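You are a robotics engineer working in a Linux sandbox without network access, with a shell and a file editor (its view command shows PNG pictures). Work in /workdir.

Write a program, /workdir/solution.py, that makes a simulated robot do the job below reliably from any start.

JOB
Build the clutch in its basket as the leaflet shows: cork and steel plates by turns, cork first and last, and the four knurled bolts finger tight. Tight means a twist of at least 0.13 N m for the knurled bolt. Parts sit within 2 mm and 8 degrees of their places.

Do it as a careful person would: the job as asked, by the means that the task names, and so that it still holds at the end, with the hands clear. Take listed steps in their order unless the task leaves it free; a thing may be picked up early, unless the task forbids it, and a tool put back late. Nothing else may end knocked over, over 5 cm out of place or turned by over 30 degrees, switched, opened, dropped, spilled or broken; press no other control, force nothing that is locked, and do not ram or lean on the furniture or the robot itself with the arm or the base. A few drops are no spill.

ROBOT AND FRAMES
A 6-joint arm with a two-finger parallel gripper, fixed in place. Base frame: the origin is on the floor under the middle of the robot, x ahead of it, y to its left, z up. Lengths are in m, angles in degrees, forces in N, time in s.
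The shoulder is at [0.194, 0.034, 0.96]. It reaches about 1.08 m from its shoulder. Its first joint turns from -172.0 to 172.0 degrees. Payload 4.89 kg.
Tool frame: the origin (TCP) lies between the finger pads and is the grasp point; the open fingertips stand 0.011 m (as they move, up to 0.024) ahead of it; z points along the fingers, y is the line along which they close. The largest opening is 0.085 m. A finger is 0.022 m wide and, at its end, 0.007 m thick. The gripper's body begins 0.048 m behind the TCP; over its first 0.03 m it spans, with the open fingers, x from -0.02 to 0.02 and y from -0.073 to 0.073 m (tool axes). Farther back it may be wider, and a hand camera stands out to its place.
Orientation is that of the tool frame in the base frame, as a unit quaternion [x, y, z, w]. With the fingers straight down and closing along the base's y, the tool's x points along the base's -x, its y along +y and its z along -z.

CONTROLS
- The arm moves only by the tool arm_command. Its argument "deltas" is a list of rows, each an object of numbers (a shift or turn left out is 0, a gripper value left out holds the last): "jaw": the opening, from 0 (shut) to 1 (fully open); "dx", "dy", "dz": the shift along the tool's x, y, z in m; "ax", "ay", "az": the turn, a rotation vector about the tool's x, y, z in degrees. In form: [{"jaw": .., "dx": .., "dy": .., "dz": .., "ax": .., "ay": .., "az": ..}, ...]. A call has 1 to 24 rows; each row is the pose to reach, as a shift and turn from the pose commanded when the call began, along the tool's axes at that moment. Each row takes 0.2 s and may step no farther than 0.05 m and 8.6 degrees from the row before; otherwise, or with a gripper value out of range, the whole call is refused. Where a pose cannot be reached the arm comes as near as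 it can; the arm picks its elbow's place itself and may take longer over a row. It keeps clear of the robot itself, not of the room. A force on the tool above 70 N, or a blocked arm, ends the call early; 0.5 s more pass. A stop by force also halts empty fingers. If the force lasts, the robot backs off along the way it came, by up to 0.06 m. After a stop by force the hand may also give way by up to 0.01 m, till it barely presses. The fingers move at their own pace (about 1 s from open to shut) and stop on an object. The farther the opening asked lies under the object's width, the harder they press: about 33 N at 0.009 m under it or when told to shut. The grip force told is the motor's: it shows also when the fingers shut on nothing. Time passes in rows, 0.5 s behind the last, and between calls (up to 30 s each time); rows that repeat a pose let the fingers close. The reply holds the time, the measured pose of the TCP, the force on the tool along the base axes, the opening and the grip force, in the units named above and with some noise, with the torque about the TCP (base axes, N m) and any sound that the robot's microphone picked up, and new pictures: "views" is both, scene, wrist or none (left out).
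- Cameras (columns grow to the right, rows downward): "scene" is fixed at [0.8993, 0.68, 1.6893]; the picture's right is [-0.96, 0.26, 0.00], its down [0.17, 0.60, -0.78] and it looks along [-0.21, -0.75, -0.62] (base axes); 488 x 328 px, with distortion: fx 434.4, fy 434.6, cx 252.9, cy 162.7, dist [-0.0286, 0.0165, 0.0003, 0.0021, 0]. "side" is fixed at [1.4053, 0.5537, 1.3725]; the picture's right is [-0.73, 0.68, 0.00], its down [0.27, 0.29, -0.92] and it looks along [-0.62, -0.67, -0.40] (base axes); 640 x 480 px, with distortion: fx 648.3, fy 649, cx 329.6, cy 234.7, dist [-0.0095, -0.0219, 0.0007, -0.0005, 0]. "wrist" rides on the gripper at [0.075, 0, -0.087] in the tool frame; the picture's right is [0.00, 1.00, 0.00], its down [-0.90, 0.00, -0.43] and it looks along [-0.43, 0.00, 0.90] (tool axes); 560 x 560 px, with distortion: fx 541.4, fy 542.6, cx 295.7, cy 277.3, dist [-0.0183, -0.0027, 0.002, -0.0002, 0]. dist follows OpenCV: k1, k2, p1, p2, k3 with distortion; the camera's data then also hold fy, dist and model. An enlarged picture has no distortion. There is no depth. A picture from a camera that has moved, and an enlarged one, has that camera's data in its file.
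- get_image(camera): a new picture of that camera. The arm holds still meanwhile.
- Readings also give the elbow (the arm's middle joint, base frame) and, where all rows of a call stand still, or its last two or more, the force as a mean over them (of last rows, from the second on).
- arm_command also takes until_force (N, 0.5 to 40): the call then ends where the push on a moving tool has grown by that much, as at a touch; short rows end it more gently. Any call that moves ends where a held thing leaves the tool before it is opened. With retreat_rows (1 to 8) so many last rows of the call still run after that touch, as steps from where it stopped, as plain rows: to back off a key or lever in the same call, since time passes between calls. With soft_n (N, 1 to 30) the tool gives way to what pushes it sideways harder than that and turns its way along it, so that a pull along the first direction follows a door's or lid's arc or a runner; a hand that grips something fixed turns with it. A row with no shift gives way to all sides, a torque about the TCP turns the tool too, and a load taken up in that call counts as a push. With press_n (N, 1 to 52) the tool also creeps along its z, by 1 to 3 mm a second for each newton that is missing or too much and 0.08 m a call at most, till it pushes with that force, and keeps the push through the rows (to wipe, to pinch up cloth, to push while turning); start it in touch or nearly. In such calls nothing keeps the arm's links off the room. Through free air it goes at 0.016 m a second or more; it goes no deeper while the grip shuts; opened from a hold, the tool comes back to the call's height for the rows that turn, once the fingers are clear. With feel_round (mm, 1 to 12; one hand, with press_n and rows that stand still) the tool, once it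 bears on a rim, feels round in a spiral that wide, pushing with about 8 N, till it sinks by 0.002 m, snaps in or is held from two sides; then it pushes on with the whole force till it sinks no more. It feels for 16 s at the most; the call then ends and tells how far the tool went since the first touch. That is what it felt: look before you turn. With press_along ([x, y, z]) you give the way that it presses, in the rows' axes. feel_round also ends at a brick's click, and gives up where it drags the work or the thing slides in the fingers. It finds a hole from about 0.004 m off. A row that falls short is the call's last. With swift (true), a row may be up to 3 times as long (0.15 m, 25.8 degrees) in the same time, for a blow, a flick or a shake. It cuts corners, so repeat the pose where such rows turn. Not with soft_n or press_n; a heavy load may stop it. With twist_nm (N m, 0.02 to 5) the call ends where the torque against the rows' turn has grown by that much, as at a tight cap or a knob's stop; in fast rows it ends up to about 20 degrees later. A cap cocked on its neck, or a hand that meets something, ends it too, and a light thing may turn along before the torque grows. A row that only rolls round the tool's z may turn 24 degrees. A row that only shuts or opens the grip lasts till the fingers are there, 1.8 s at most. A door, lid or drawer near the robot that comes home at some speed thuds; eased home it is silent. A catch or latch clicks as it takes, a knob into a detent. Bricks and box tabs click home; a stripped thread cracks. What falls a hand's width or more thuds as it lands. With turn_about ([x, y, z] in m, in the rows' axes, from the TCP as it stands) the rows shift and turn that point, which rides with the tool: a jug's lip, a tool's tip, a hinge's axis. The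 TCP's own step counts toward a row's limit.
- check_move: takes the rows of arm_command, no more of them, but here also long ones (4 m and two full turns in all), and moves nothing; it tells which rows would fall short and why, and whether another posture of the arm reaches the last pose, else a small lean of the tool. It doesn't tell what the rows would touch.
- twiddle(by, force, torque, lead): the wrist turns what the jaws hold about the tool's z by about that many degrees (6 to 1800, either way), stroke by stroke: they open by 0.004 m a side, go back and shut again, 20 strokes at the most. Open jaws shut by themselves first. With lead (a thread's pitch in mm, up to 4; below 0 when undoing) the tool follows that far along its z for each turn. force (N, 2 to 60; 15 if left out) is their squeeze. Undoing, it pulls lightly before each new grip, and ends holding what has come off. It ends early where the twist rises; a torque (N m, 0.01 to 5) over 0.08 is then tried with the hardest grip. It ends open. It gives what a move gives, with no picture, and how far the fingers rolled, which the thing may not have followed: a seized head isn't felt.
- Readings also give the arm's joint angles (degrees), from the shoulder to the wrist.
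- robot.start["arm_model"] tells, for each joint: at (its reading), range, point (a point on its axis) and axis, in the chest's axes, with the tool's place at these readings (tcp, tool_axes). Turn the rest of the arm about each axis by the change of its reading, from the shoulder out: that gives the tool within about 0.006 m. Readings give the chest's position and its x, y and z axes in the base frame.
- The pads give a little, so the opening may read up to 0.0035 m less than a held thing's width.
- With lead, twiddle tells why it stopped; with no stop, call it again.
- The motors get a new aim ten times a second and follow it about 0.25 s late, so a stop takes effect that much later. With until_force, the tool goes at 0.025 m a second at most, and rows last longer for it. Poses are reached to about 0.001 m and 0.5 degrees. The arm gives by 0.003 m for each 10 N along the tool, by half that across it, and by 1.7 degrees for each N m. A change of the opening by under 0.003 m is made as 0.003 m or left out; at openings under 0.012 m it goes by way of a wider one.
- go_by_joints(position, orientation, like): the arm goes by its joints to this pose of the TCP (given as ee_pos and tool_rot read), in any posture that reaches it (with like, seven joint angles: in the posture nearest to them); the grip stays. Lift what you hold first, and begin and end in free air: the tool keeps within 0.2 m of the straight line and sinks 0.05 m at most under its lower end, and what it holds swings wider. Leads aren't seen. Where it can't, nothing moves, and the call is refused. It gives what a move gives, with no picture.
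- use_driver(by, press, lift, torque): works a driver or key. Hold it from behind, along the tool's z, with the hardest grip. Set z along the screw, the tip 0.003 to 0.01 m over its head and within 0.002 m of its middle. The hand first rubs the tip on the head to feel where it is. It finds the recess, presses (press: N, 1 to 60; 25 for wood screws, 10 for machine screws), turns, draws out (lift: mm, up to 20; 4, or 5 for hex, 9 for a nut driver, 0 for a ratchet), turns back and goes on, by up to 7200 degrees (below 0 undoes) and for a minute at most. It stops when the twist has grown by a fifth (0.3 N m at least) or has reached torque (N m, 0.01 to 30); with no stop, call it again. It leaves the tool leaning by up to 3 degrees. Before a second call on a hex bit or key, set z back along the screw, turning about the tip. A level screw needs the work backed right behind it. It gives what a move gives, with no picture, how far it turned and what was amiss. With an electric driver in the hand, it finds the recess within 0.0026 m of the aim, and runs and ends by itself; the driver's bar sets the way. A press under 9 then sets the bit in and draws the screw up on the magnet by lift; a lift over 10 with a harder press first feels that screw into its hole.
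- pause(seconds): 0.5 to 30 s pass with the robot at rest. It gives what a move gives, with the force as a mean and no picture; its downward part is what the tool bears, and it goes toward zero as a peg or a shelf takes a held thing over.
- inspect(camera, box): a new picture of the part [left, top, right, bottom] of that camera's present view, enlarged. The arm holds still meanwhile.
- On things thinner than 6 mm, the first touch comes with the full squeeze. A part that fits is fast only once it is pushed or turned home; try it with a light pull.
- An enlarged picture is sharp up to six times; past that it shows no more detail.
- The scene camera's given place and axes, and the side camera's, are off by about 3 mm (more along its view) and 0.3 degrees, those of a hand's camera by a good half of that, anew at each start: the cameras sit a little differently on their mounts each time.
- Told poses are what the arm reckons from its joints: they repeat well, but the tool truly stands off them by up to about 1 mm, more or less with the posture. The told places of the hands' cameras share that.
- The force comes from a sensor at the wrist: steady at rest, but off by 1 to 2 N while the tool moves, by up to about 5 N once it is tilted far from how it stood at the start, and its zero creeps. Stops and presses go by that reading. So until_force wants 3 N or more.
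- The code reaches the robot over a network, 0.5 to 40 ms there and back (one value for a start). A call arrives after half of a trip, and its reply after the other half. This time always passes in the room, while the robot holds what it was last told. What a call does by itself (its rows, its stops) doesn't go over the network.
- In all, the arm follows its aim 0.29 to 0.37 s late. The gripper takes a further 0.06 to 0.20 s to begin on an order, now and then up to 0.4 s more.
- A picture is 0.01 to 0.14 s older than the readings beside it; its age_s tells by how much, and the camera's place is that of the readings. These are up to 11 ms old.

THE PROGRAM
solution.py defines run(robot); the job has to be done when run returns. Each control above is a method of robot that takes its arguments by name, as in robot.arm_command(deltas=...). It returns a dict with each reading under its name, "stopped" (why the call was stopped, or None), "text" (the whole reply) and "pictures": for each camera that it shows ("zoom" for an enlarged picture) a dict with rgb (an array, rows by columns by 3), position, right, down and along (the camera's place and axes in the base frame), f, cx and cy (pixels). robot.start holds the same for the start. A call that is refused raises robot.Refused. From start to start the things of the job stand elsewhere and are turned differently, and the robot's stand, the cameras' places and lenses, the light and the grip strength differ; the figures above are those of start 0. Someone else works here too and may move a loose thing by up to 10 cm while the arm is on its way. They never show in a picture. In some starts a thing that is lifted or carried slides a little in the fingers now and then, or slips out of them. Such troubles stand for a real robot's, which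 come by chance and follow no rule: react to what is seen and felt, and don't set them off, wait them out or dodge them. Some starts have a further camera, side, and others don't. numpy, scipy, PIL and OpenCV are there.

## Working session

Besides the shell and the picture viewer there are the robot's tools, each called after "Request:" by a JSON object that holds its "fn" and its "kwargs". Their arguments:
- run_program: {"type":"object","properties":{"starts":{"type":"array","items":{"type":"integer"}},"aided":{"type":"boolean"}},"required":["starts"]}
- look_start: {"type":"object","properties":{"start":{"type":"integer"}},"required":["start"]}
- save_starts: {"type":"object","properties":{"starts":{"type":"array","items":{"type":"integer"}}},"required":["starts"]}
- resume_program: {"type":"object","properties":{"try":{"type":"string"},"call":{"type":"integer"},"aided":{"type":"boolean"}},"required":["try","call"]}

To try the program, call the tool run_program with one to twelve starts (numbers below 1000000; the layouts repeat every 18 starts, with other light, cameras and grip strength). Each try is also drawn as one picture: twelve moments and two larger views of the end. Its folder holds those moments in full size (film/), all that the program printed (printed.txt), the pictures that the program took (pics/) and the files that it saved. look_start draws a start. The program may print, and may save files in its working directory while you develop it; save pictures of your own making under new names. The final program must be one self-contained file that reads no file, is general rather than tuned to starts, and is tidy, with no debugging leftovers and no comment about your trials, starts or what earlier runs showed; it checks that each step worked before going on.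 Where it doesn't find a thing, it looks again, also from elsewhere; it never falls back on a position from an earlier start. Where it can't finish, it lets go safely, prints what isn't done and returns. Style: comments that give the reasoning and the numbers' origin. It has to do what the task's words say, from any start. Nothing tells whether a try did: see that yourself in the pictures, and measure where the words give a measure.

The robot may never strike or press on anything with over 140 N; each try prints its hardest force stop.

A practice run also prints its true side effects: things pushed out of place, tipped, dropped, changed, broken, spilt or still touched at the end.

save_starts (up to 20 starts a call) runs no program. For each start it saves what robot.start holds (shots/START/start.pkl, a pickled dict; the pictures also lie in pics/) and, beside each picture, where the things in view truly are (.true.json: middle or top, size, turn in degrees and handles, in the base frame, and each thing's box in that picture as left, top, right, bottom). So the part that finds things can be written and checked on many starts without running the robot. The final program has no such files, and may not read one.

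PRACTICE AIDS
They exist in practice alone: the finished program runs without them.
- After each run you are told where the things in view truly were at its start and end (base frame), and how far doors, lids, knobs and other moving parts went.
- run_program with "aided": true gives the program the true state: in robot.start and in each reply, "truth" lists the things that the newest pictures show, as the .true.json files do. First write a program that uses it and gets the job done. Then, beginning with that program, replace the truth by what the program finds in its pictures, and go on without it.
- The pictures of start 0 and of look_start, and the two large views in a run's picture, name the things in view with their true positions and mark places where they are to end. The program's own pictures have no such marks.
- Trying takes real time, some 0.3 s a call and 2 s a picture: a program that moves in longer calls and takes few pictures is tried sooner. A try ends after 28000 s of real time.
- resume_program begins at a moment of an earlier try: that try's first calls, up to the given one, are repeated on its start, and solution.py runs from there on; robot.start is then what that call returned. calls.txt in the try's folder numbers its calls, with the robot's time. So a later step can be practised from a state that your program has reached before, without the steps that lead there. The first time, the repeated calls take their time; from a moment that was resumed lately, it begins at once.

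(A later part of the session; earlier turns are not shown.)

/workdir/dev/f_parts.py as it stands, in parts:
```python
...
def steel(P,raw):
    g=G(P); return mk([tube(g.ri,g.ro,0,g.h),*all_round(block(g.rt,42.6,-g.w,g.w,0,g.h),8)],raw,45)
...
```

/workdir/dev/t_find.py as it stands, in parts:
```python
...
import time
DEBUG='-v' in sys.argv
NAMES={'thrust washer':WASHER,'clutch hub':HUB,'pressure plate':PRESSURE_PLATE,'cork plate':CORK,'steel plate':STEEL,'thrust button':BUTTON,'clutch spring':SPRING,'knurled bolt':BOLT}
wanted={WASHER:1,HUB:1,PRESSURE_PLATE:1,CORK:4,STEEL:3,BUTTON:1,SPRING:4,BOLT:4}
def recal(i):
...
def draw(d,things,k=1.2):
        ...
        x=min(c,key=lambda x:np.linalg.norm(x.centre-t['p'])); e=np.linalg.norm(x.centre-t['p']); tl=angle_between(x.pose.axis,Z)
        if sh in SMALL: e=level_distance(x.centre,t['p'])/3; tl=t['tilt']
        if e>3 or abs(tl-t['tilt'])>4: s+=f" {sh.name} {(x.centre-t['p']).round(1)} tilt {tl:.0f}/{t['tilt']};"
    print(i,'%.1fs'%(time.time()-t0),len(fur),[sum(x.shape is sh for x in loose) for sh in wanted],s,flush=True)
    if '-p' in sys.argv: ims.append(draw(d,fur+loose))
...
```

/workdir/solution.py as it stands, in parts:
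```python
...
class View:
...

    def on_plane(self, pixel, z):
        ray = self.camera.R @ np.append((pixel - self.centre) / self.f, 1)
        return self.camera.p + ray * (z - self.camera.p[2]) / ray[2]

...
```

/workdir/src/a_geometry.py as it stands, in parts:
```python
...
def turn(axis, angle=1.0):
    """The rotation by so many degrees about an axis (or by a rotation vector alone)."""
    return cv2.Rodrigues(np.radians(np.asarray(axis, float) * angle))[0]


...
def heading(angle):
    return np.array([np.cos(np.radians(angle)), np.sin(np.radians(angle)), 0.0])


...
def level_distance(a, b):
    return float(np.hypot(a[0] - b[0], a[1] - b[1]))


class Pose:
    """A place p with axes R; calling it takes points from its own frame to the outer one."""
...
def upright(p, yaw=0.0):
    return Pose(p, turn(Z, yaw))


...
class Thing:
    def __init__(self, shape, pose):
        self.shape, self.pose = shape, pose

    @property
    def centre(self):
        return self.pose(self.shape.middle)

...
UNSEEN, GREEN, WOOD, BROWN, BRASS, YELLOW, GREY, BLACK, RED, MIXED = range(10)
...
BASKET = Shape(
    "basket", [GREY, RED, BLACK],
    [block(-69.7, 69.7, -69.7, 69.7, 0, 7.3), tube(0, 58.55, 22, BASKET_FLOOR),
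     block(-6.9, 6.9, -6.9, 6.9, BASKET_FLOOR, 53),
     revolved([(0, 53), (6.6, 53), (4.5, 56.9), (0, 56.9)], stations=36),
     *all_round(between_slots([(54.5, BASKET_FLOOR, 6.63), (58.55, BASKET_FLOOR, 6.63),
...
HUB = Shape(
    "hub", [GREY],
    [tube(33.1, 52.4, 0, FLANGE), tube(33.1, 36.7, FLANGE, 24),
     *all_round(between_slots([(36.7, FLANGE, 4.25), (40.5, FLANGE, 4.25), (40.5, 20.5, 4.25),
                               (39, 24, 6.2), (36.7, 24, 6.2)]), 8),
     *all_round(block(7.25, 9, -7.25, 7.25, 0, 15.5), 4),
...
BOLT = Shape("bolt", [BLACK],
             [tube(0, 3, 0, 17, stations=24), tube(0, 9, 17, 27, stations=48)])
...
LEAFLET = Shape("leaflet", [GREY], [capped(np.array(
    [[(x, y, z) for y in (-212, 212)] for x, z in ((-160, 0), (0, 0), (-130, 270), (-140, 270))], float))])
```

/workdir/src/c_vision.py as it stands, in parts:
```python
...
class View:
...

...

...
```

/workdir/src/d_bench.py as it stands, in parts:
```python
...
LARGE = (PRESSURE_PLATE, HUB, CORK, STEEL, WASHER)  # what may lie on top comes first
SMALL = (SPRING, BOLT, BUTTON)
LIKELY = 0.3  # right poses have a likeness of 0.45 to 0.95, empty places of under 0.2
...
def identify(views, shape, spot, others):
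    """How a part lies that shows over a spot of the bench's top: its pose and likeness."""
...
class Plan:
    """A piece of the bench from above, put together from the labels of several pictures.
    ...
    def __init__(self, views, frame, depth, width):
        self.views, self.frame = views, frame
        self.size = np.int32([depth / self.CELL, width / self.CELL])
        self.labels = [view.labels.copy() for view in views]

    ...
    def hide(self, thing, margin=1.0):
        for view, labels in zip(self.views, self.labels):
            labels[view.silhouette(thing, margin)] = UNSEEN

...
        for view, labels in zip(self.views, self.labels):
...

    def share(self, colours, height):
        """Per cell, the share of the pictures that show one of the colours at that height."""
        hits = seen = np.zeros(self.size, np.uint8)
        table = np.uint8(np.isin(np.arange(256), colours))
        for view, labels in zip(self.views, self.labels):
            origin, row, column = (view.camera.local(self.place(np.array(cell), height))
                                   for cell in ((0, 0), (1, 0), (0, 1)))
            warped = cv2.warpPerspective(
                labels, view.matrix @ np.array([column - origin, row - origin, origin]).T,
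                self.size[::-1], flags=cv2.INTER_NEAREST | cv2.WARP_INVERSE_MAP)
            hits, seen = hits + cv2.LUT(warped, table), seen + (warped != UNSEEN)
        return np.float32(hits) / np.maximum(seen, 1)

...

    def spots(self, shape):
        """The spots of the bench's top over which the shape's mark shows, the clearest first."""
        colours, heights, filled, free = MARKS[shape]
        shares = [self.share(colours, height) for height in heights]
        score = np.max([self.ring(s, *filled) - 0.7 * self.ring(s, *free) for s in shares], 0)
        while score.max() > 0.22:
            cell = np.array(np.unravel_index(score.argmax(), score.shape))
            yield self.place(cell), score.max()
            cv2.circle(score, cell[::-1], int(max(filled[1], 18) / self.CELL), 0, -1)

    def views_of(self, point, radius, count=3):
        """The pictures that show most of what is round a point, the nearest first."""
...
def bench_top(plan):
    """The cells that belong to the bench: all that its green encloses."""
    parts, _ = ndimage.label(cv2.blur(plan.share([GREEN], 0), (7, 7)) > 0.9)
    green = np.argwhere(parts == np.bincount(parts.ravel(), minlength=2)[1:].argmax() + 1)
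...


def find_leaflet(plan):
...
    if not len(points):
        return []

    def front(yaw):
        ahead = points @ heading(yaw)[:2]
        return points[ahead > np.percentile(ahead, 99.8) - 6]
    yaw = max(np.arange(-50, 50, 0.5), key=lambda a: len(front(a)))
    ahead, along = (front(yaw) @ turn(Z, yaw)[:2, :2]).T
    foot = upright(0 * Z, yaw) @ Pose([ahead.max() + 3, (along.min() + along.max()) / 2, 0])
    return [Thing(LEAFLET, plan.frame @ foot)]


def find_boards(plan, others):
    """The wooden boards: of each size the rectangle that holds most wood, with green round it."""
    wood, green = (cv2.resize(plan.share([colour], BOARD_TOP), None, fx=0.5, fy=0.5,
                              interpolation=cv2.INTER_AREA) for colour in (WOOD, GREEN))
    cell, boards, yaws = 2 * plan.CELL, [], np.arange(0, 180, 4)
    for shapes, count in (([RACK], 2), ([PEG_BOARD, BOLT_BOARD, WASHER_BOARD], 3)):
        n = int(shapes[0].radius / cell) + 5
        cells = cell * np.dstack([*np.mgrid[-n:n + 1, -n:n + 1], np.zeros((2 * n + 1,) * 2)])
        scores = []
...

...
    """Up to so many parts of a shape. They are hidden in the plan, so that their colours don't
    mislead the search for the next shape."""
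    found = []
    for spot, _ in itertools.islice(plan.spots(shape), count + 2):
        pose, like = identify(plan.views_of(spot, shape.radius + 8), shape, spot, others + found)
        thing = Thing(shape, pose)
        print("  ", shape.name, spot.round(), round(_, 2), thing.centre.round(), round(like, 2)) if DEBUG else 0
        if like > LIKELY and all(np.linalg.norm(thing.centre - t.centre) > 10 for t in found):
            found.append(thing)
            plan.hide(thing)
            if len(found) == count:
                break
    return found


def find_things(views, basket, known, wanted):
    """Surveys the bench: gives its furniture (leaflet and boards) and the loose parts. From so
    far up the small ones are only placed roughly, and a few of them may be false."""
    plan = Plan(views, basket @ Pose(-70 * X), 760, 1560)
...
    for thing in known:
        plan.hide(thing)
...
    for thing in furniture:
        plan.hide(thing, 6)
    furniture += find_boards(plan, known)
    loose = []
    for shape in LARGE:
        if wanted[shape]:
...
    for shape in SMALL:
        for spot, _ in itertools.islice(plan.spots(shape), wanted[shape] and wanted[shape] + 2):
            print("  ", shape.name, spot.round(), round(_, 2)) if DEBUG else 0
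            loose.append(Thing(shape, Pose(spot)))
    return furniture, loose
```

View /workdir/pics/m1.png

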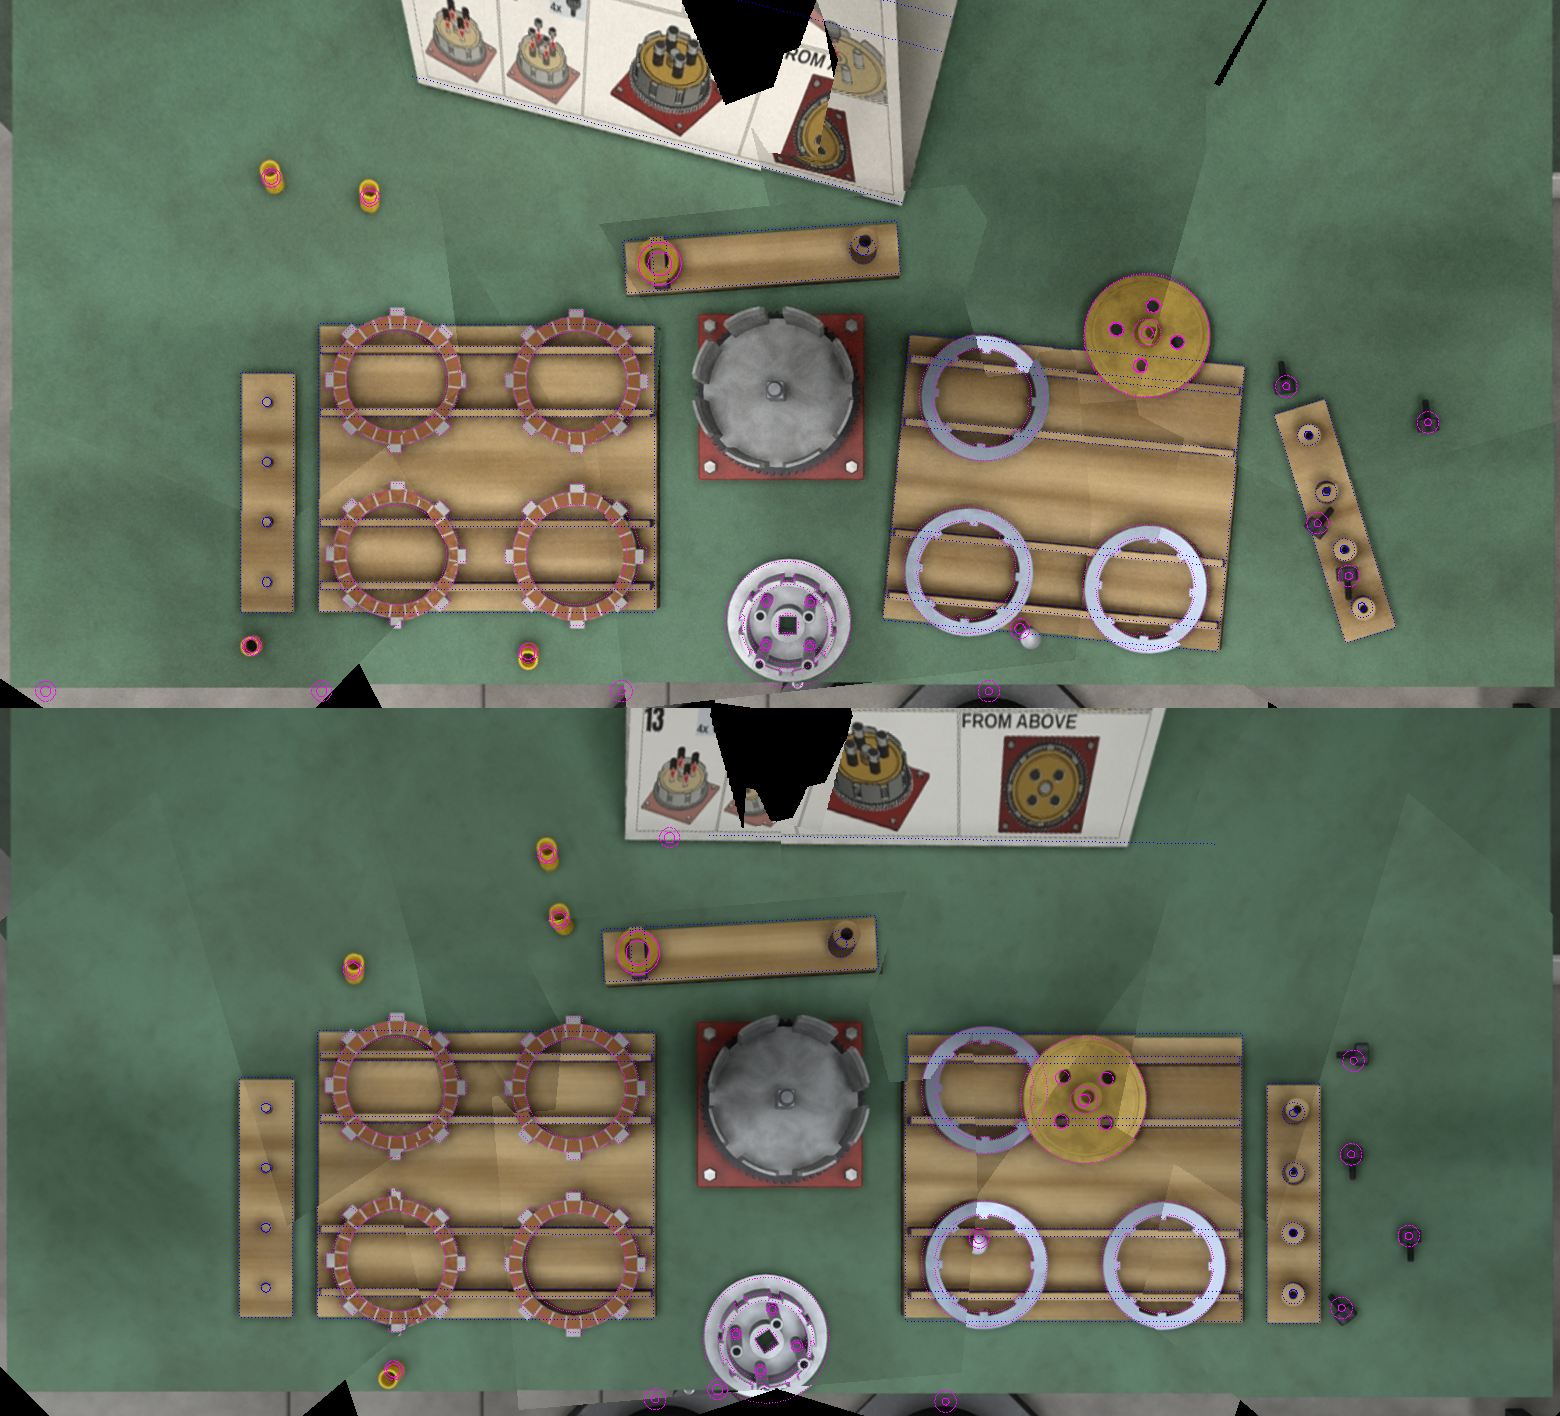

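```bash
cd /workdir && python3 - <<'E'
import re
s=open('src/d_bench.py').read()
s=s.replace('''    def share(self, colours, height):''','''    def keep_to(self, outline):
        """Paints over all that lies beyond an outline: the floor is as grey as steel."""
        for view, labels in zip(self.views, self.labels):
            u, v = np.meshgrid(*map(np.arange, labels.shape[::-1]))
            cells = self.cells(view.on_plane(np.dstack([u, v]), self.frame.p[2]).reshape(-1, 3))
            inside = outline[tuple(np.clip(cells, 0, self.size - 1).T)]
            labels[inside.reshape(labels.shape) == 0] = GREEN

    def share(self, colours, height):''')
s=s.replace('''    top = cv2.fillConvexPoly(np.zeros(plan.size, np.uint8), cv2.convexHull(np.int32(green[:, ::-1])), 1)
    return cv2.dilate(top, np.ones((9, 9)))''','''    return cv2.fillConvexPoly(np.zeros(plan.size, np.uint8), cv2.convexHull(np.int32(green[:, ::-1])), 1)''')
a=s.index('def find_leaflet'); b=s.index('def find_boards')
s=s[:a]+'''def find_leaflet(plan):
    """The leaflet's stand, as a list of one or none: paper that hides more of the bench than
    any part does, and whose straight edge toward the robot is its foot."""
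    patch = cv2.blur(plan.share([GREY, RED, BLACK, BRASS, BROWN, MIXED], 0), (5, 5)) > 0.7
    parts, _ = ndimage.label(cv2.morphologyEx(np.uint8(patch), cv2.MORPH_OPEN, np.ones((9, 9))))
    large = plan.CELL ** 2 * np.bincount(parts.ravel()) > 1.5 * np.pi * HUB.radius ** 2
    points = plan.CELL * (np.argwhere(large[parts] & (parts > 0)) - plan.size / 2)
    points = points[plan.frame(np.c_[points, 0 * points[:, 0]]) @ plan.frame.R[:, 0] < plan.frame.p @ plan.frame.R[:, 0]]
    if not len(points):
        return []

    def front(yaw):
        ahead = points @ heading(yaw)[:2]
        return points[ahead > np.percentile(ahead, 99.8) - 6]
    yaw = max(np.arange(-50, 50, 0.5), key=lambda a: len(front(a)))
    ahead, along = (front(yaw) @ turn(Z, yaw)[:2, :2]).T
    foot = upright(0 * Z, yaw) @ Pose([ahead.max() + 3, (along.min() + along.max()) / 2, 0])
    return [Thing(LEAFLET, plan.frame @ foot)]


'''.replace("    points = points[plan.frame(np.c_[points, 0 * points[:, 0]]) @ plan.frame.R[:, 0] < plan.frame.p @ plan.frame.R[:, 0]]\n","")+s[b:]
s=s.replace('''    top = bench_top(plan)
    for thing in known:
        plan.hide(thing)
    furniture = find_leaflet(plan, top)''','''    plan.keep_to(bench_top(plan))
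    for thing in known:
        plan.hide(thing)
    furniture = find_leaflet(plan)''')
s=s.replace("known + loose, top)","known + loose)").replace("plan.spots(shape, top)","plan.spots(shape)").replace("def spots(self, shape, allowed=1)","def spots(self, shape)").replace("score = allowed * np.max","score = np.max").replace("others, allowed=1)","others)").replace("plan.spots(shape, allowed)","plan.spots(shape)")
open('src/d_bench.py','w').write(s)
s=open('src/c_vision.py').read()
s=s.replace('''    def on_plane(self, pixel, z):
        ray = self.camera.R @ np.append((pixel - self.centre) / self.f, 1)
        return self.camera.p + ray * (z - self.camera.p[2]) / ray[2]''','''    def on_plane(self, pixels, z):
        rays = (pixels - self.centre) / self.f @ self.camera.R[:, :2].T + self.camera.axis
        return self.camera.p + rays * (z - self.camera.p[2]) / rays[..., 2:]''')
open('src/c_vision.py','w').write(s)
E
(python3 dev/t_find.py 0 1 2 3 4 5 6 7 8 > /tmp/o1.txt 2>&1 & python3 dev/t_find.py 9 10 11 12 13 14 15 16 17 > /tmp/o2.txt 2>&1; wait); cat /tmp/o1.txt /tmp/o2.txt | cut -c1-200; python3 dev/t_find.py 12 11 -p -v
```

```text
0 5.9s 6 [1, 1, 1, 4, 3, 3, 4, 6]  thrust washer [ 1.   1.7 -2.3] tilt 4/0; pressure plate [ 0.9  2.  -2.3] tilt 0/0; steel plate [ 0.9  2.6 -2.2] tilt 1/0; cork plate [ 1.2  2.3 -2.1] tilt 0/0; steel
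1 6.5s 6 [1, 1, 1, 4, 3, 3, 5, 6]  thrust washer [-0.2  0.1  0.1] tilt 4/0; bolt [-29.8 -53.6   2.7] tilt 97/97;
2 5.5s 6 [1, 1, 1, 4, 3, 3, 5, 6]  thrust washer [ 0.6  0.3 -3.1] tilt 5/0; pressure plate [-0.4  0.3 -4.3] tilt 15/11;
3 5.0s 6 [1, 1, 1, 4, 3, 3, 4, 6]  thrust washer [ 0.1 -0.8 -0.4] tilt 4/0; pressure plate [ 0.2 -1.3 -7.3] tilt 14/0;
4 4.7s 6 [1, 1, 1, 4, 3, 3, 4, 5]  steel plate [ 1.2 -1.4 -2.6] tilt 2/0;
5 5.7s 6 [1, 1, 1, 4, 3, 3, 4, 5]  steel plate [ 0.3 -0.3 -4.1] tilt 6/0;
6 4.5s 6 [1, 1, 1, 4, 3, 3, 4, 6]  thrust washer [-0.2 -0.1  0. ] tilt 6/0;
7 6.5s 6 [1, 1, 1, 4, 3, 3, 4, 6]  thrust washer [ 0.1 -1.8 -0.9] tilt 5/0;
8 5.3s 6 [1, 1, 1, 4, 3, 3, 4, 6]  thrust washer [ 0.4  0.5 -1.1] tilt 9/0;
9 5.9s 6 [1, 1, 1, 4, 3, 3, 4, 6] 
10 6.2s 6 [1, 1, 1, 4, 3, 3, 5, 4]  bolt [8.2 3.9 4.6] tilt 90/90;
11 5.0s 6 [1, 1, 1, 4, 3, 3, 4, 6]  bolt [ 13.8 -64.9   4.7] tilt 90/90;
12 9.1s 6 [1, 0, 1, 4, 3, 3, 5, 6]  MISSING hub;
13 5.6s 6 [1, 1, 1, 4, 3, 3, 4, 3]  thrust washer [ 0.1  0.4 -0.5] tilt 9/0;
14 4.6s 6 [1, 1, 1, 4, 3, 3, 4, 5]  steel plate [ 1.5 -1.6 -2.4] tilt 1/0; cork plate [ 1.4 -1.2 -2.4] tilt 1/0; bolt [ 8.3 -5.8  4.1] tilt 90/90;
15 5.9s 6 [1, 1, 1, 4, 3, 3, 4, 6]  steel plate [-0.6 -0.4 -2.9] tilt 2/0; bolt [11.5  3.2  4.2] tilt 90/90;
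16 5.5s 6 [1, 1, 1, 4, 3, 3, 4, 6] 
17 4.4s 6 [1, 1, 1, 4, 3, 3, 4, 5] 
   pressure plate [ 376. -728.  740.] 0.98 [ 376. -727.  766.] 0.82
   hub [ 475. -444.  740.] 0.98 [ 476. -447.  765.] 0.2
   hub [ 358. -577.  740.] 0.35 [ 364. -590.  782.] 0.12
   hub [ 464. -680.  740.] 0.31 [ 462. -679.  780.] 0.14
   cork plate [ 691. -452.  740.] 0.98 [ 691. -452.  758.] 0.67
   cork plate [ 796. -345.  740.] 0.98 [ 797. -346.  758.] 0.59
   cork plate [ 696. -244.  740.] 0.95 [ 695. -244.  758.] 0.63
   cork plate [ 590. -350.  740.] 0.95 [ 589. -350.  758.] 0.66
   steel plate [ 358. -577.  740.] 1.0 [ 359. -577.  757.] 0.94
   steel plate [ 252. -682.  740.] 1.0 [ 253. -683.  758.] 0.93
   steel plate [ 461. -677.  740.] 0.93 [ 461. -678.  758.] 0.87
   thrust washer [ 705. -613.  740.] 0.99 [ 705. -615.  759.] 0.81
   spring [ 868. -525.  740.] 0.97
   spring [ 815. -520.  740.] 0.97
   spring [ 969. -224.  740.] 0.96
   spring [ 584. -231.  740.] 0.63
   spring [ 831. -530.  740.] 0.28
   bolt [ 106. -813.  740.] 0.79
   bolt [ 271. -926.  740.] 0.6
   bolt [ 160. -845.  740.] 0.55
   bolt [ 285. -937.  740.] 0.47
   bolt [ 114. -796.  740.] 0.35
   bolt [ 199. -794.  740.] 0.24
   thrust button [ 340. -468.  740.] 1.0
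   thrust button [ 198. -798.  740.] 0.97
   thrust button [ 519. -457.  740.] 0.63
12 8.0s 6 [1, 0, 1, 4, 3, 3, 5, 6]  MISSING hub;
   pressure plate [ 298. -594.  740.] 0.96 [ 297. -594.  763.] 0.74
   hub [ 402. -311.  740.] 0.96 [ 400. -309.  763.] 0.65
   cork plate [ 655. -343.  740.] 0.97 [ 655. -343.  757.] 0.64
   cork plate [ 762. -237.  740.] 0.97 [ 762. -237.  757.] 0.64
   cork plate [ 660. -135.  740.] 0.94 [ 659. -135.  757.] 0.62
   cork plate [ 554. -242.  740.] 0.92 [ 553. -241.  758.] 0.66
   steel plate [ 296. -459.  740.] 1.0 [ 295. -459.  758.] 0.93
   steel plate [ 189. -564.  740.] 1.0 [ 188. -563.  758.] 0.91
   steel plate [ 397. -563.  740.] 0.99 [ 395. -563.  757.] 0.95
   thrust washer [ 665. -472.  740.] 0.99 [ 665. -474.  758.] 0.79
   spring [ 894. -192.  740.] 0.87
   spring [ 496. -178.  740.] 0.78
   spring [674.  -5. 740.] 0.53
   spring [750.   3. 740.] 0.49
   bolt [ 131. -780.  740.] 0.98
   bolt [ 909. -701.  740.] 0.86
   bolt [ 255. -817.  740.] 0.79
   bolt [  80. -721.  740.] 0.75
   bolt [  408. -1196.   740.] 0.6
   bolt [ 968. -642.  740.] 0.55
   thrust button [  70. -649.  740.] 0.93
   thrust button [ 705. -523.  740.] 0.69
   thrust button [  78. -717.  740.] 0.43
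11 3.8s 6 [1, 1, 1, 4, 3, 3, 4, 6]  bolt [ 13.8 -64.9   4.7] tilt 90/90;
```

View /workdir/pics/m1.png

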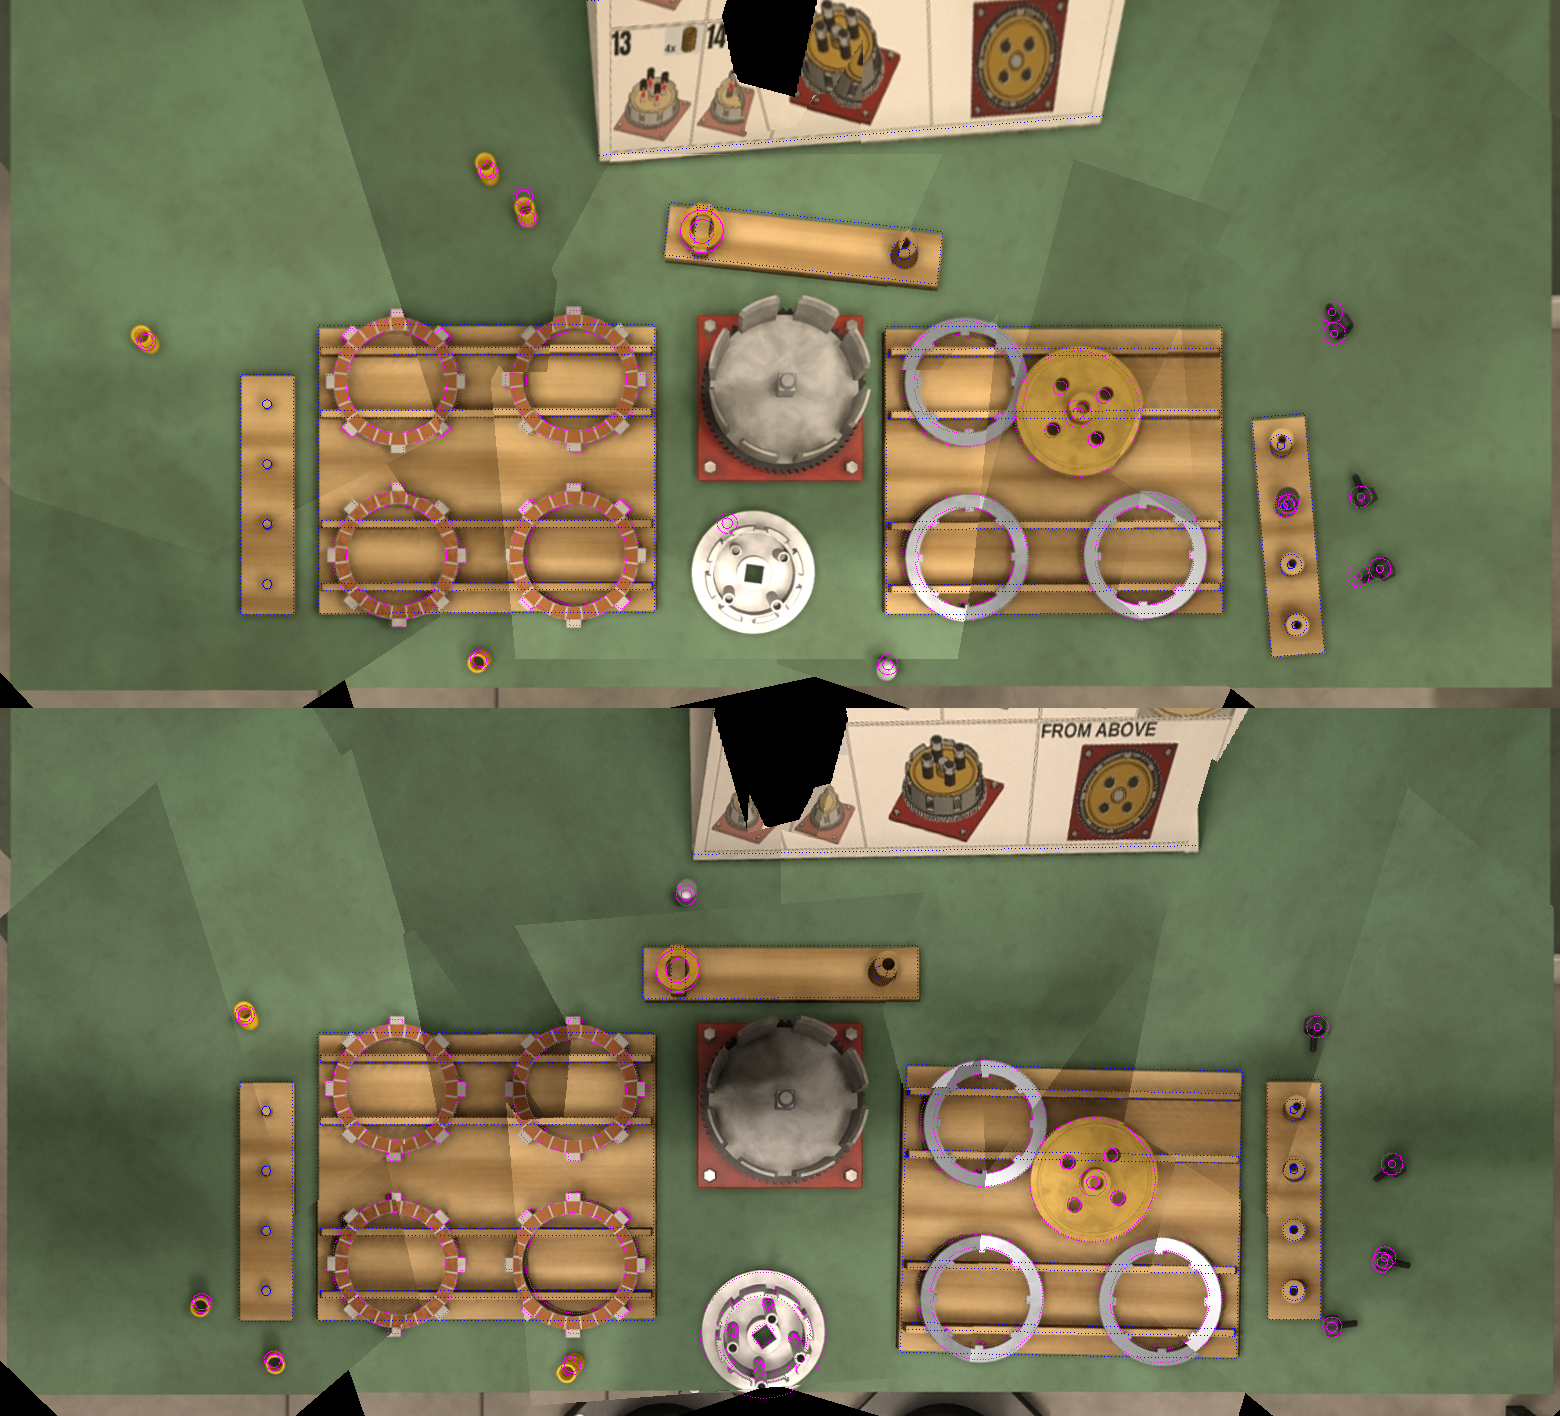

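```bash
cd /workdir && python3 - <<'E'
s=open('src/d_bench.py').read()
a=s.index('def find_parts')
s=s[:a]+'''def find_parts(plan, shape, count, others):
    """Up to so many parts of a shape, the surest first. They are hidden in the plan, so that
    their colours don't mislead the search for the next shape."""
    found = []
    for spot, mark in itertools.islice(plan.spots(shape), count + (5 if shape in SMALL else 2)):
        if sum(t.sure > 1.3 for t in found) == count:
            break
        pose, like = identify(plan.views_of(spot, shape.radius + 8), shape, spot, others)
        thing = Thing(shape, pose, mark + like)
        note("  ", shape.name, spot.round(), round(mark, 2), thing.centre.round(), round(like, 2))  #D
        if (like > LIKELY or mark > 0.9) and all(np.linalg.norm(thing.centre - t.centre) > 10 for t in found):
            found.append(thing)
    found = sorted(found, key=lambda thing: -thing.sure)[:count]
    for thing in found:
        plan.hide(thing)
    return found


def find_things(views, basket, known, wanted):
    """Surveys the bench: gives its furniture (leaflet and boards) and the loose parts."""
    plan = Plan(views, basket @ Pose(-70 * X), 760, 1560)
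    plan.keep_to(bench_top(plan))
    for thing in known:
        plan.hide(thing)
    furniture = find_leaflet(plan)
    for thing in furniture:
        plan.hide(thing, 6)
    furniture += find_boards(plan, known)
    loose = []
    for shape in LARGE + SMALL:
        if wanted[shape]:
            loose += find_parts(plan, shape, wanted[shape], known + loose)
    return furniture, loose
'''
open('src/d_bench.py','w').write(s)
s=open('src/a_geometry.py').read()
s=s.replace('''    def __init__(self, shape, pose):
        self.shape, self.pose = shape, pose
''','''    def __init__(self, shape, pose, sure=1.0):
        self.shape, self.pose, self.sure = shape, pose, sure
''')
open('src/a_geometry.py','w').write(s)
s=open('dev/t_find.py').read()
s=s.replace("DEBUG='-v' in sys.argv","note=print if '-v' in sys.argv else lambda *a:0").replace("if sh in SMALL: e=level_distance(x.centre,t['p'])/3; tl=t['tilt']","if sh in SMALL: e=level_distance(x.centre,t['p'])/2; tl=t['tilt']\n        else: e/=2; tl=t['tilt']+(tl-t['tilt'])/2.5")
s=s.replace("for sh in wanted],s,flush","for sh in wanted],s,[round(float(x.sure),2) for x in loose if x.shape in SMALL],flush")
open('dev/t_find.py','w').write(s)
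E
(python3 dev/t_find.py 0 1 2 3 4 5 6 7 8 > /tmp/o1.txt 2>&1 & python3 dev/t_find.py 9 10 11 12 13 14 15 16 17 > /tmp/o2.txt 2>&1; wait); cat /tmp/o1.txt /tmp/o2.txt | cut -c1-250; python3 dev/t_find.py 11 1 -v | grep -E "bolt|button|spring"
```

```text
0 10.5s 6 [1, 1, 1, 4, 3, 1, 4, 3]  [1.8, 1.65, 1.59, 1.44, 1.76, 1.49, 1.41, 1.48]
1 11.0s 6 [1, 1, 1, 4, 3, 1, 4, 4]  [1.93, 1.89, 1.73, 1.69, 1.7, 1.23, 1.16, 0.95, 1.33]
2 11.6s 6 [1, 1, 1, 4, 3, 1, 4, 4]  spring [-3.8  5.   7.9] tilt 0/0; [1.83, 1.83, 1.76, 1.56, 1.41, 0.97, 0.76, 0.66, 1.71]
3 11.2s 6 [1, 1, 1, 4, 3, 1, 4, 4]  pressure plate [ 0.2 -1.3 -7.3] tilt 6/0; [1.88, 1.85, 1.84, 1.43, 1.52, 1.44, 1.4, 1.1, 1.47]
4 8.9s 6 [1, 1, 1, 4, 3, 1, 4, 4]  [1.8, 1.62, 1.58, 1.29, 1.6, 1.27, 1.17, 0.74, 1.66]
5 10.5s 6 [1, 1, 1, 4, 3, 1, 4, 4]  [1.92, 1.84, 1.73, 1.72, 1.53, 1.45, 1.3, 1.26, 1.59]
6 11.7s 6 [1, 1, 1, 4, 3, 1, 4, 4]  [1.76, 1.6, 1.41, 1.33, 1.73, 1.71, 1.31, 1.3, 1.6]
7 12.3s 6 [1, 1, 1, 4, 3, 1, 4, 4]  [1.79, 1.74, 1.53, 1.41, 1.63, 1.36, 1.23, 0.86, 1.41]
8 9.5s 6 [1, 1, 1, 4, 3, 1, 4, 4]  [1.82, 1.73, 1.64, 1.53, 1.23, 1.23, 1.13, 1.12, 1.51]
9 10.4s 6 [1, 1, 1, 4, 3, 1, 4, 4]  [1.8, 1.74, 1.72, 1.51, 1.64, 1.48, 1.42, 1.33, 1.8]
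10 9.9s 6 [1, 1, 1, 4, 3, 1, 4, 4]  [1.87, 1.86, 1.84, 1.48, 1.34, 1.27, 1.25, 1.22, 1.62]
11 9.6s 6 [1, 1, 1, 4, 3, 1, 4, 4]  thrust button [-634.1 -122.6    1.1] tilt 0/0; bolt [  5.2 -68.3  -1.8] tilt 90/90; [1.75, 1.6, 1.47, 1.42, 1.65, 1.59, 1.54, 1.09, 1.31]
12 14.7s 6 [1, 1, 1, 4, 3, 1, 4, 4]  [1.91, 1.9, 1.9, 1.45, 1.51, 1.28, 1.25, 0.62, 1.6]
13 9.5s 6 [1, 1, 1, 4, 3, 1, 4, 2]  [1.78, 1.48, 1.42, 1.34, 1.63, 1.23, 1.74]
14 9.3s 6 [1, 1, 1, 4, 3, 1, 4, 3]  [1.83, 1.82, 1.77, 1.63, 1.4, 1.36, 0.91, 1.49]
15 10.2s 6 [1, 1, 1, 4, 3, 1, 4, 4]  [1.63, 1.52, 1.51, 1.42, 1.78, 1.51, 1.42, 1.36, 1.58]
16 11.9s 6 [1, 1, 1, 4, 3, 1, 4, 3]  [1.84, 1.74, 1.67, 1.64, 1.67, 1.16, 0.69, 1.57]
17 8.5s 6 [1, 1, 1, 4, 3, 1, 4, 4]  [1.91, 1.87, 1.57, 1.54, 1.57, 1.56, 1.32, 1.2, 1.47]
   spring [ 894. -192.  740.] 0.87 [ 894. -193.  751.] 0.88
   spring [ 496. -178.  740.] 0.78 [ 495. -176.  751.] 0.82
   spring [674.  -5. 740.] 0.53 [672.  -4. 752.] 0.94
   spring [750.   3. 740.] 0.49 [749.   6. 753.] 0.93
   bolt [ 131. -780.  740.] 0.98 [ 130. -774.  748.] 0.67
   bolt [ 909. -701.  740.] 0.86 [ 912. -708.  772.] 0.22
   bolt [ 255. -817.  740.] 0.79 [ 253. -812.  748.] 0.79
   bolt [  80. -721.  740.] 0.75 [  71. -724.  747.] 0.78
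   bolt [  408. -1196.   740.] 0.6 [  406. -1195.   773.] 0.17
   bolt [ 968. -642.  740.] 0.55 [ 975. -643.  773.] 0.54
   bolt [ 923. -687.  740.] 0.55 [ 925. -687.  769.] 0.17
   bolt [  447. -1157.   740.] 0.53 [  441. -1160.   773.] 0.17
   bolt [ 245. -802.  740.] 0.5 [ 253. -812.  747.] 0.81
   thrust button [  70. -649.  740.] 0.93 [  74. -648.  751.] 0.38
11 8.9s 6 [1, 1, 1, 4, 3, 1, 4, 4]  thrust button [-634.1 -122.6    1.1] tilt 0/0; bolt [  5.2 -68.3  -1.8] tilt 90/90; [1.75, 1.6, 1.47, 1.42, 1.65, 1.59, 1.54, 1.09, 1.31]
   spring [ 963. -422.  740.] 0.98 [ 958. -420.  754.] 0.95
   spring [ 919. -277.  740.] 0.97 [ 918. -276.  751.] 0.92
   spring [ 844. -219.  740.] 0.85 [ 847. -219.  751.] 0.89
   spring [ 851. -161.  740.] 0.85 [ 852. -160.  751.] 0.85
   bolt [ 199. -939.  740.] 0.99 [ 198. -933.  749.] 0.71
   bolt [  679. -1067.   740.] 0.71 [  683. -1072.   765.] 0.15
   bolt [ 197. -921.  740.] 0.7 [ 198. -933.  749.] 0.71
   bolt [ 152. -878.  740.] 0.59 [ 145. -880.  750.] 0.57
   bolt [  74. -818.  740.] 0.54 [  67. -817.  748.] 0.69
   bolt [  691. -1053.   740.] 0.51 [  686. -1055.   773.] 0.15
   bolt [ 104. -760.  740.] 0.47 [ 102. -763.  755.] 0.48
   bolt [  659. -1081.   740.] 0.43 [  665. -1074.   773.] 0.14
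   bolt [  702. -1039.   740.] 0.35 [  694. -1045.   774.] 0.14
   thrust button [ 503. -500.  740.] 1.0 [ 505. -500.  753.] 0.33
```

```bash
cd /workdir && cat > dev/t_crop.py <<'E'
__name__='x'
exec(open('/workdir/dev/t_find.py').read())
ims=[]
for i in [int(a) for a in sys.argv[1:] if a[0]!='-']:
    d=recal(i); b=d['basket']
    fur,loose=find_things(d['survey']+[d['first']],b,[Thing(BASKET,b)],wanted)
    im=draw(d,[x for x in loose if x.shape is BOLT],1.3)[200:767,1300:1650].copy(); cv2.putText(im,str(i),(5,20),0,.7,(255,255,255),2); ims.append(im)
cv2.imwrite('pics/m1.png',np.vstack([np.hstack(ims[:4]),np.hstack(ims[4:])]))
E
python3 dev/t_crop.py 0 13 14 16 2 4 7 12 -v | grep bolt
```

```text
   bolt [ 144. -803.  739.] 0.98 [ 138. -809.  746.] 0.79
   bolt [  479. -1269.   739.] 0.89 [  487. -1272.   769.] 0.22
   bolt [ 209. -831.  739.] 0.81 [ 214. -833.  746.] 0.68
   bolt [  511. -1233.   739.] 0.81 [  515. -1237.   773.] 0.23
   bolt [  497. -1248.   739.] 0.75 [  488. -1256.   770.] 0.21
   bolt [ 222. -873.  739.] 0.72 [ 229. -877.  746.] 0.69
   bolt [  526. -1222.   739.] 0.64 [  531. -1229.   761.] 0.18
   bolt [  536. -1207.   739.] 0.57 [  528. -1215.   771.] 0.17
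   bolt [  560. -1185.   739.] 0.56 [  565. -1191.   763.] 0.15
   bolt [ 119. -833.  740.] 0.97 [ 125. -840.  750.] 0.65
   bolt [   4. -719.  740.] 0.61 [   9. -719.  750.] 0.62
   bolt [  23. -718.  740.] 0.23 [  10. -719.  752.] 0.58
   bolt [ 463. -499.  740.] 0.7 [ 467. -495.  770.] 0.1
   bolt [ 194. -796.  740.] 0.69 [ 191. -794.  748.] 0.71
   bolt [ -17. -617.  740.] 0.69 [ -21. -613.  760.] 0.66
   bolt [  43. -637.  740.] 0.37 [  41. -630.  752.] 0.55
   bolt [ 183. -782.  740.] 0.29 [ 191. -793.  751.] 0.69
   bolt [ 212. -878.  740.] 0.92 [ 208. -876.  747.] 0.76
   bolt [ 168. -817.  740.] 0.89 [ 169. -818.  745.] 0.28
   bolt [  711. -1033.   740.] 0.62 [  718. -1032.   771.] 0.12
   bolt [  725. -1019.   740.] 0.56 [  723. -1027.   774.] 0.14
   bolt [  92. -718.  740.] 0.55 [  91. -722.  760.] 0.61
   bolt [  687. -1057.   740.] 0.54 [  695. -1051.   769.] 0.13
   bolt [1177. -568.  740.] 0.5 [1178. -575.  773.] 0.13
   bolt [ 208. -859.  740.] 0.49 [ 208. -872.  754.] 0.55
   bolt [ 221. -824.  740.] 0.28 [ 220. -827.  765.] 0.41
   bolt [ 161. -923.  740.] 0.71 [ 167. -930.  747.] 0.7
   bolt [  90. -864.  740.] 0.52 [  90. -864.  751.] 0.45
   bolt [  48. -683.  740.] 0.37 [  51. -684.  757.] 0.39
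   bolt [1135. -540.  740.] 0.29 [1134. -535.  773.] 0.1
   bolt [  58. -820.  740.] 0.29 [  61. -822.  747.] 0.37
   bolt [1148. -524.  740.] 0.26 [1140. -529.  773.] 0.08
   bolt [ 152. -906.  740.] 0.25 [ 162. -918.  767.] 0.32
   bolt [  76. -819.  740.] 0.23 [  72. -822.  752.] 0.2
   bolt [951.  18. 740.] 0.87 [947.  14. 749.] 0.73
   bolt [850.   8. 740.] 0.58 [855.   6. 757.] 0.69
   bolt [842. -42. 740.] 0.54 [842. -42. 750.] 0.63
   bolt [932.  14. 740.] 0.42 [946.  14. 752.] 0.66
   bolt [736. -95. 740.] 0.39 [731. -93. 758.] 0.35
   bolt [ 160. -795.  741.] 0.95 [ 161. -789.  748.] 0.68
   bolt [ 221. -819.  741.] 0.62 [ 215. -821.  747.] 0.73
   bolt [ 112. -668.  741.] 0.49 [ 105. -666.  750.] 0.74
   bolt [  59. -662.  741.] 0.45 [  57. -659.  759.] 0.41
   bolt [ 162. -777.  741.] 0.38 [ 161. -789.  749.] 0.63
   bolt [ 207. -808.  741.] 0.28 [ 215. -819.  752.] 0.65
   bolt [  400. -1205.   741.] 0.22 [  404. -1212.   774.] 0.07
   bolt [ 106. -813.  740.] 0.79 [ 106. -808.  751.] 0.73
   bolt [ 271. -926.  740.] 0.6 [ 279. -936.  752.] 0.68
   bolt [ 160. -845.  740.] 0.55 [ 164. -850.  751.] 0.7
   bolt [ 285. -937.  740.] 0.47 [ 279. -936.  751.] 0.68
   bolt [ 114. -796.  740.] 0.35 [ 107. -807.  755.] 0.71
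   bolt [ 199. -794.  740.] 0.24 [ 199. -796.  767.] 0.37
```

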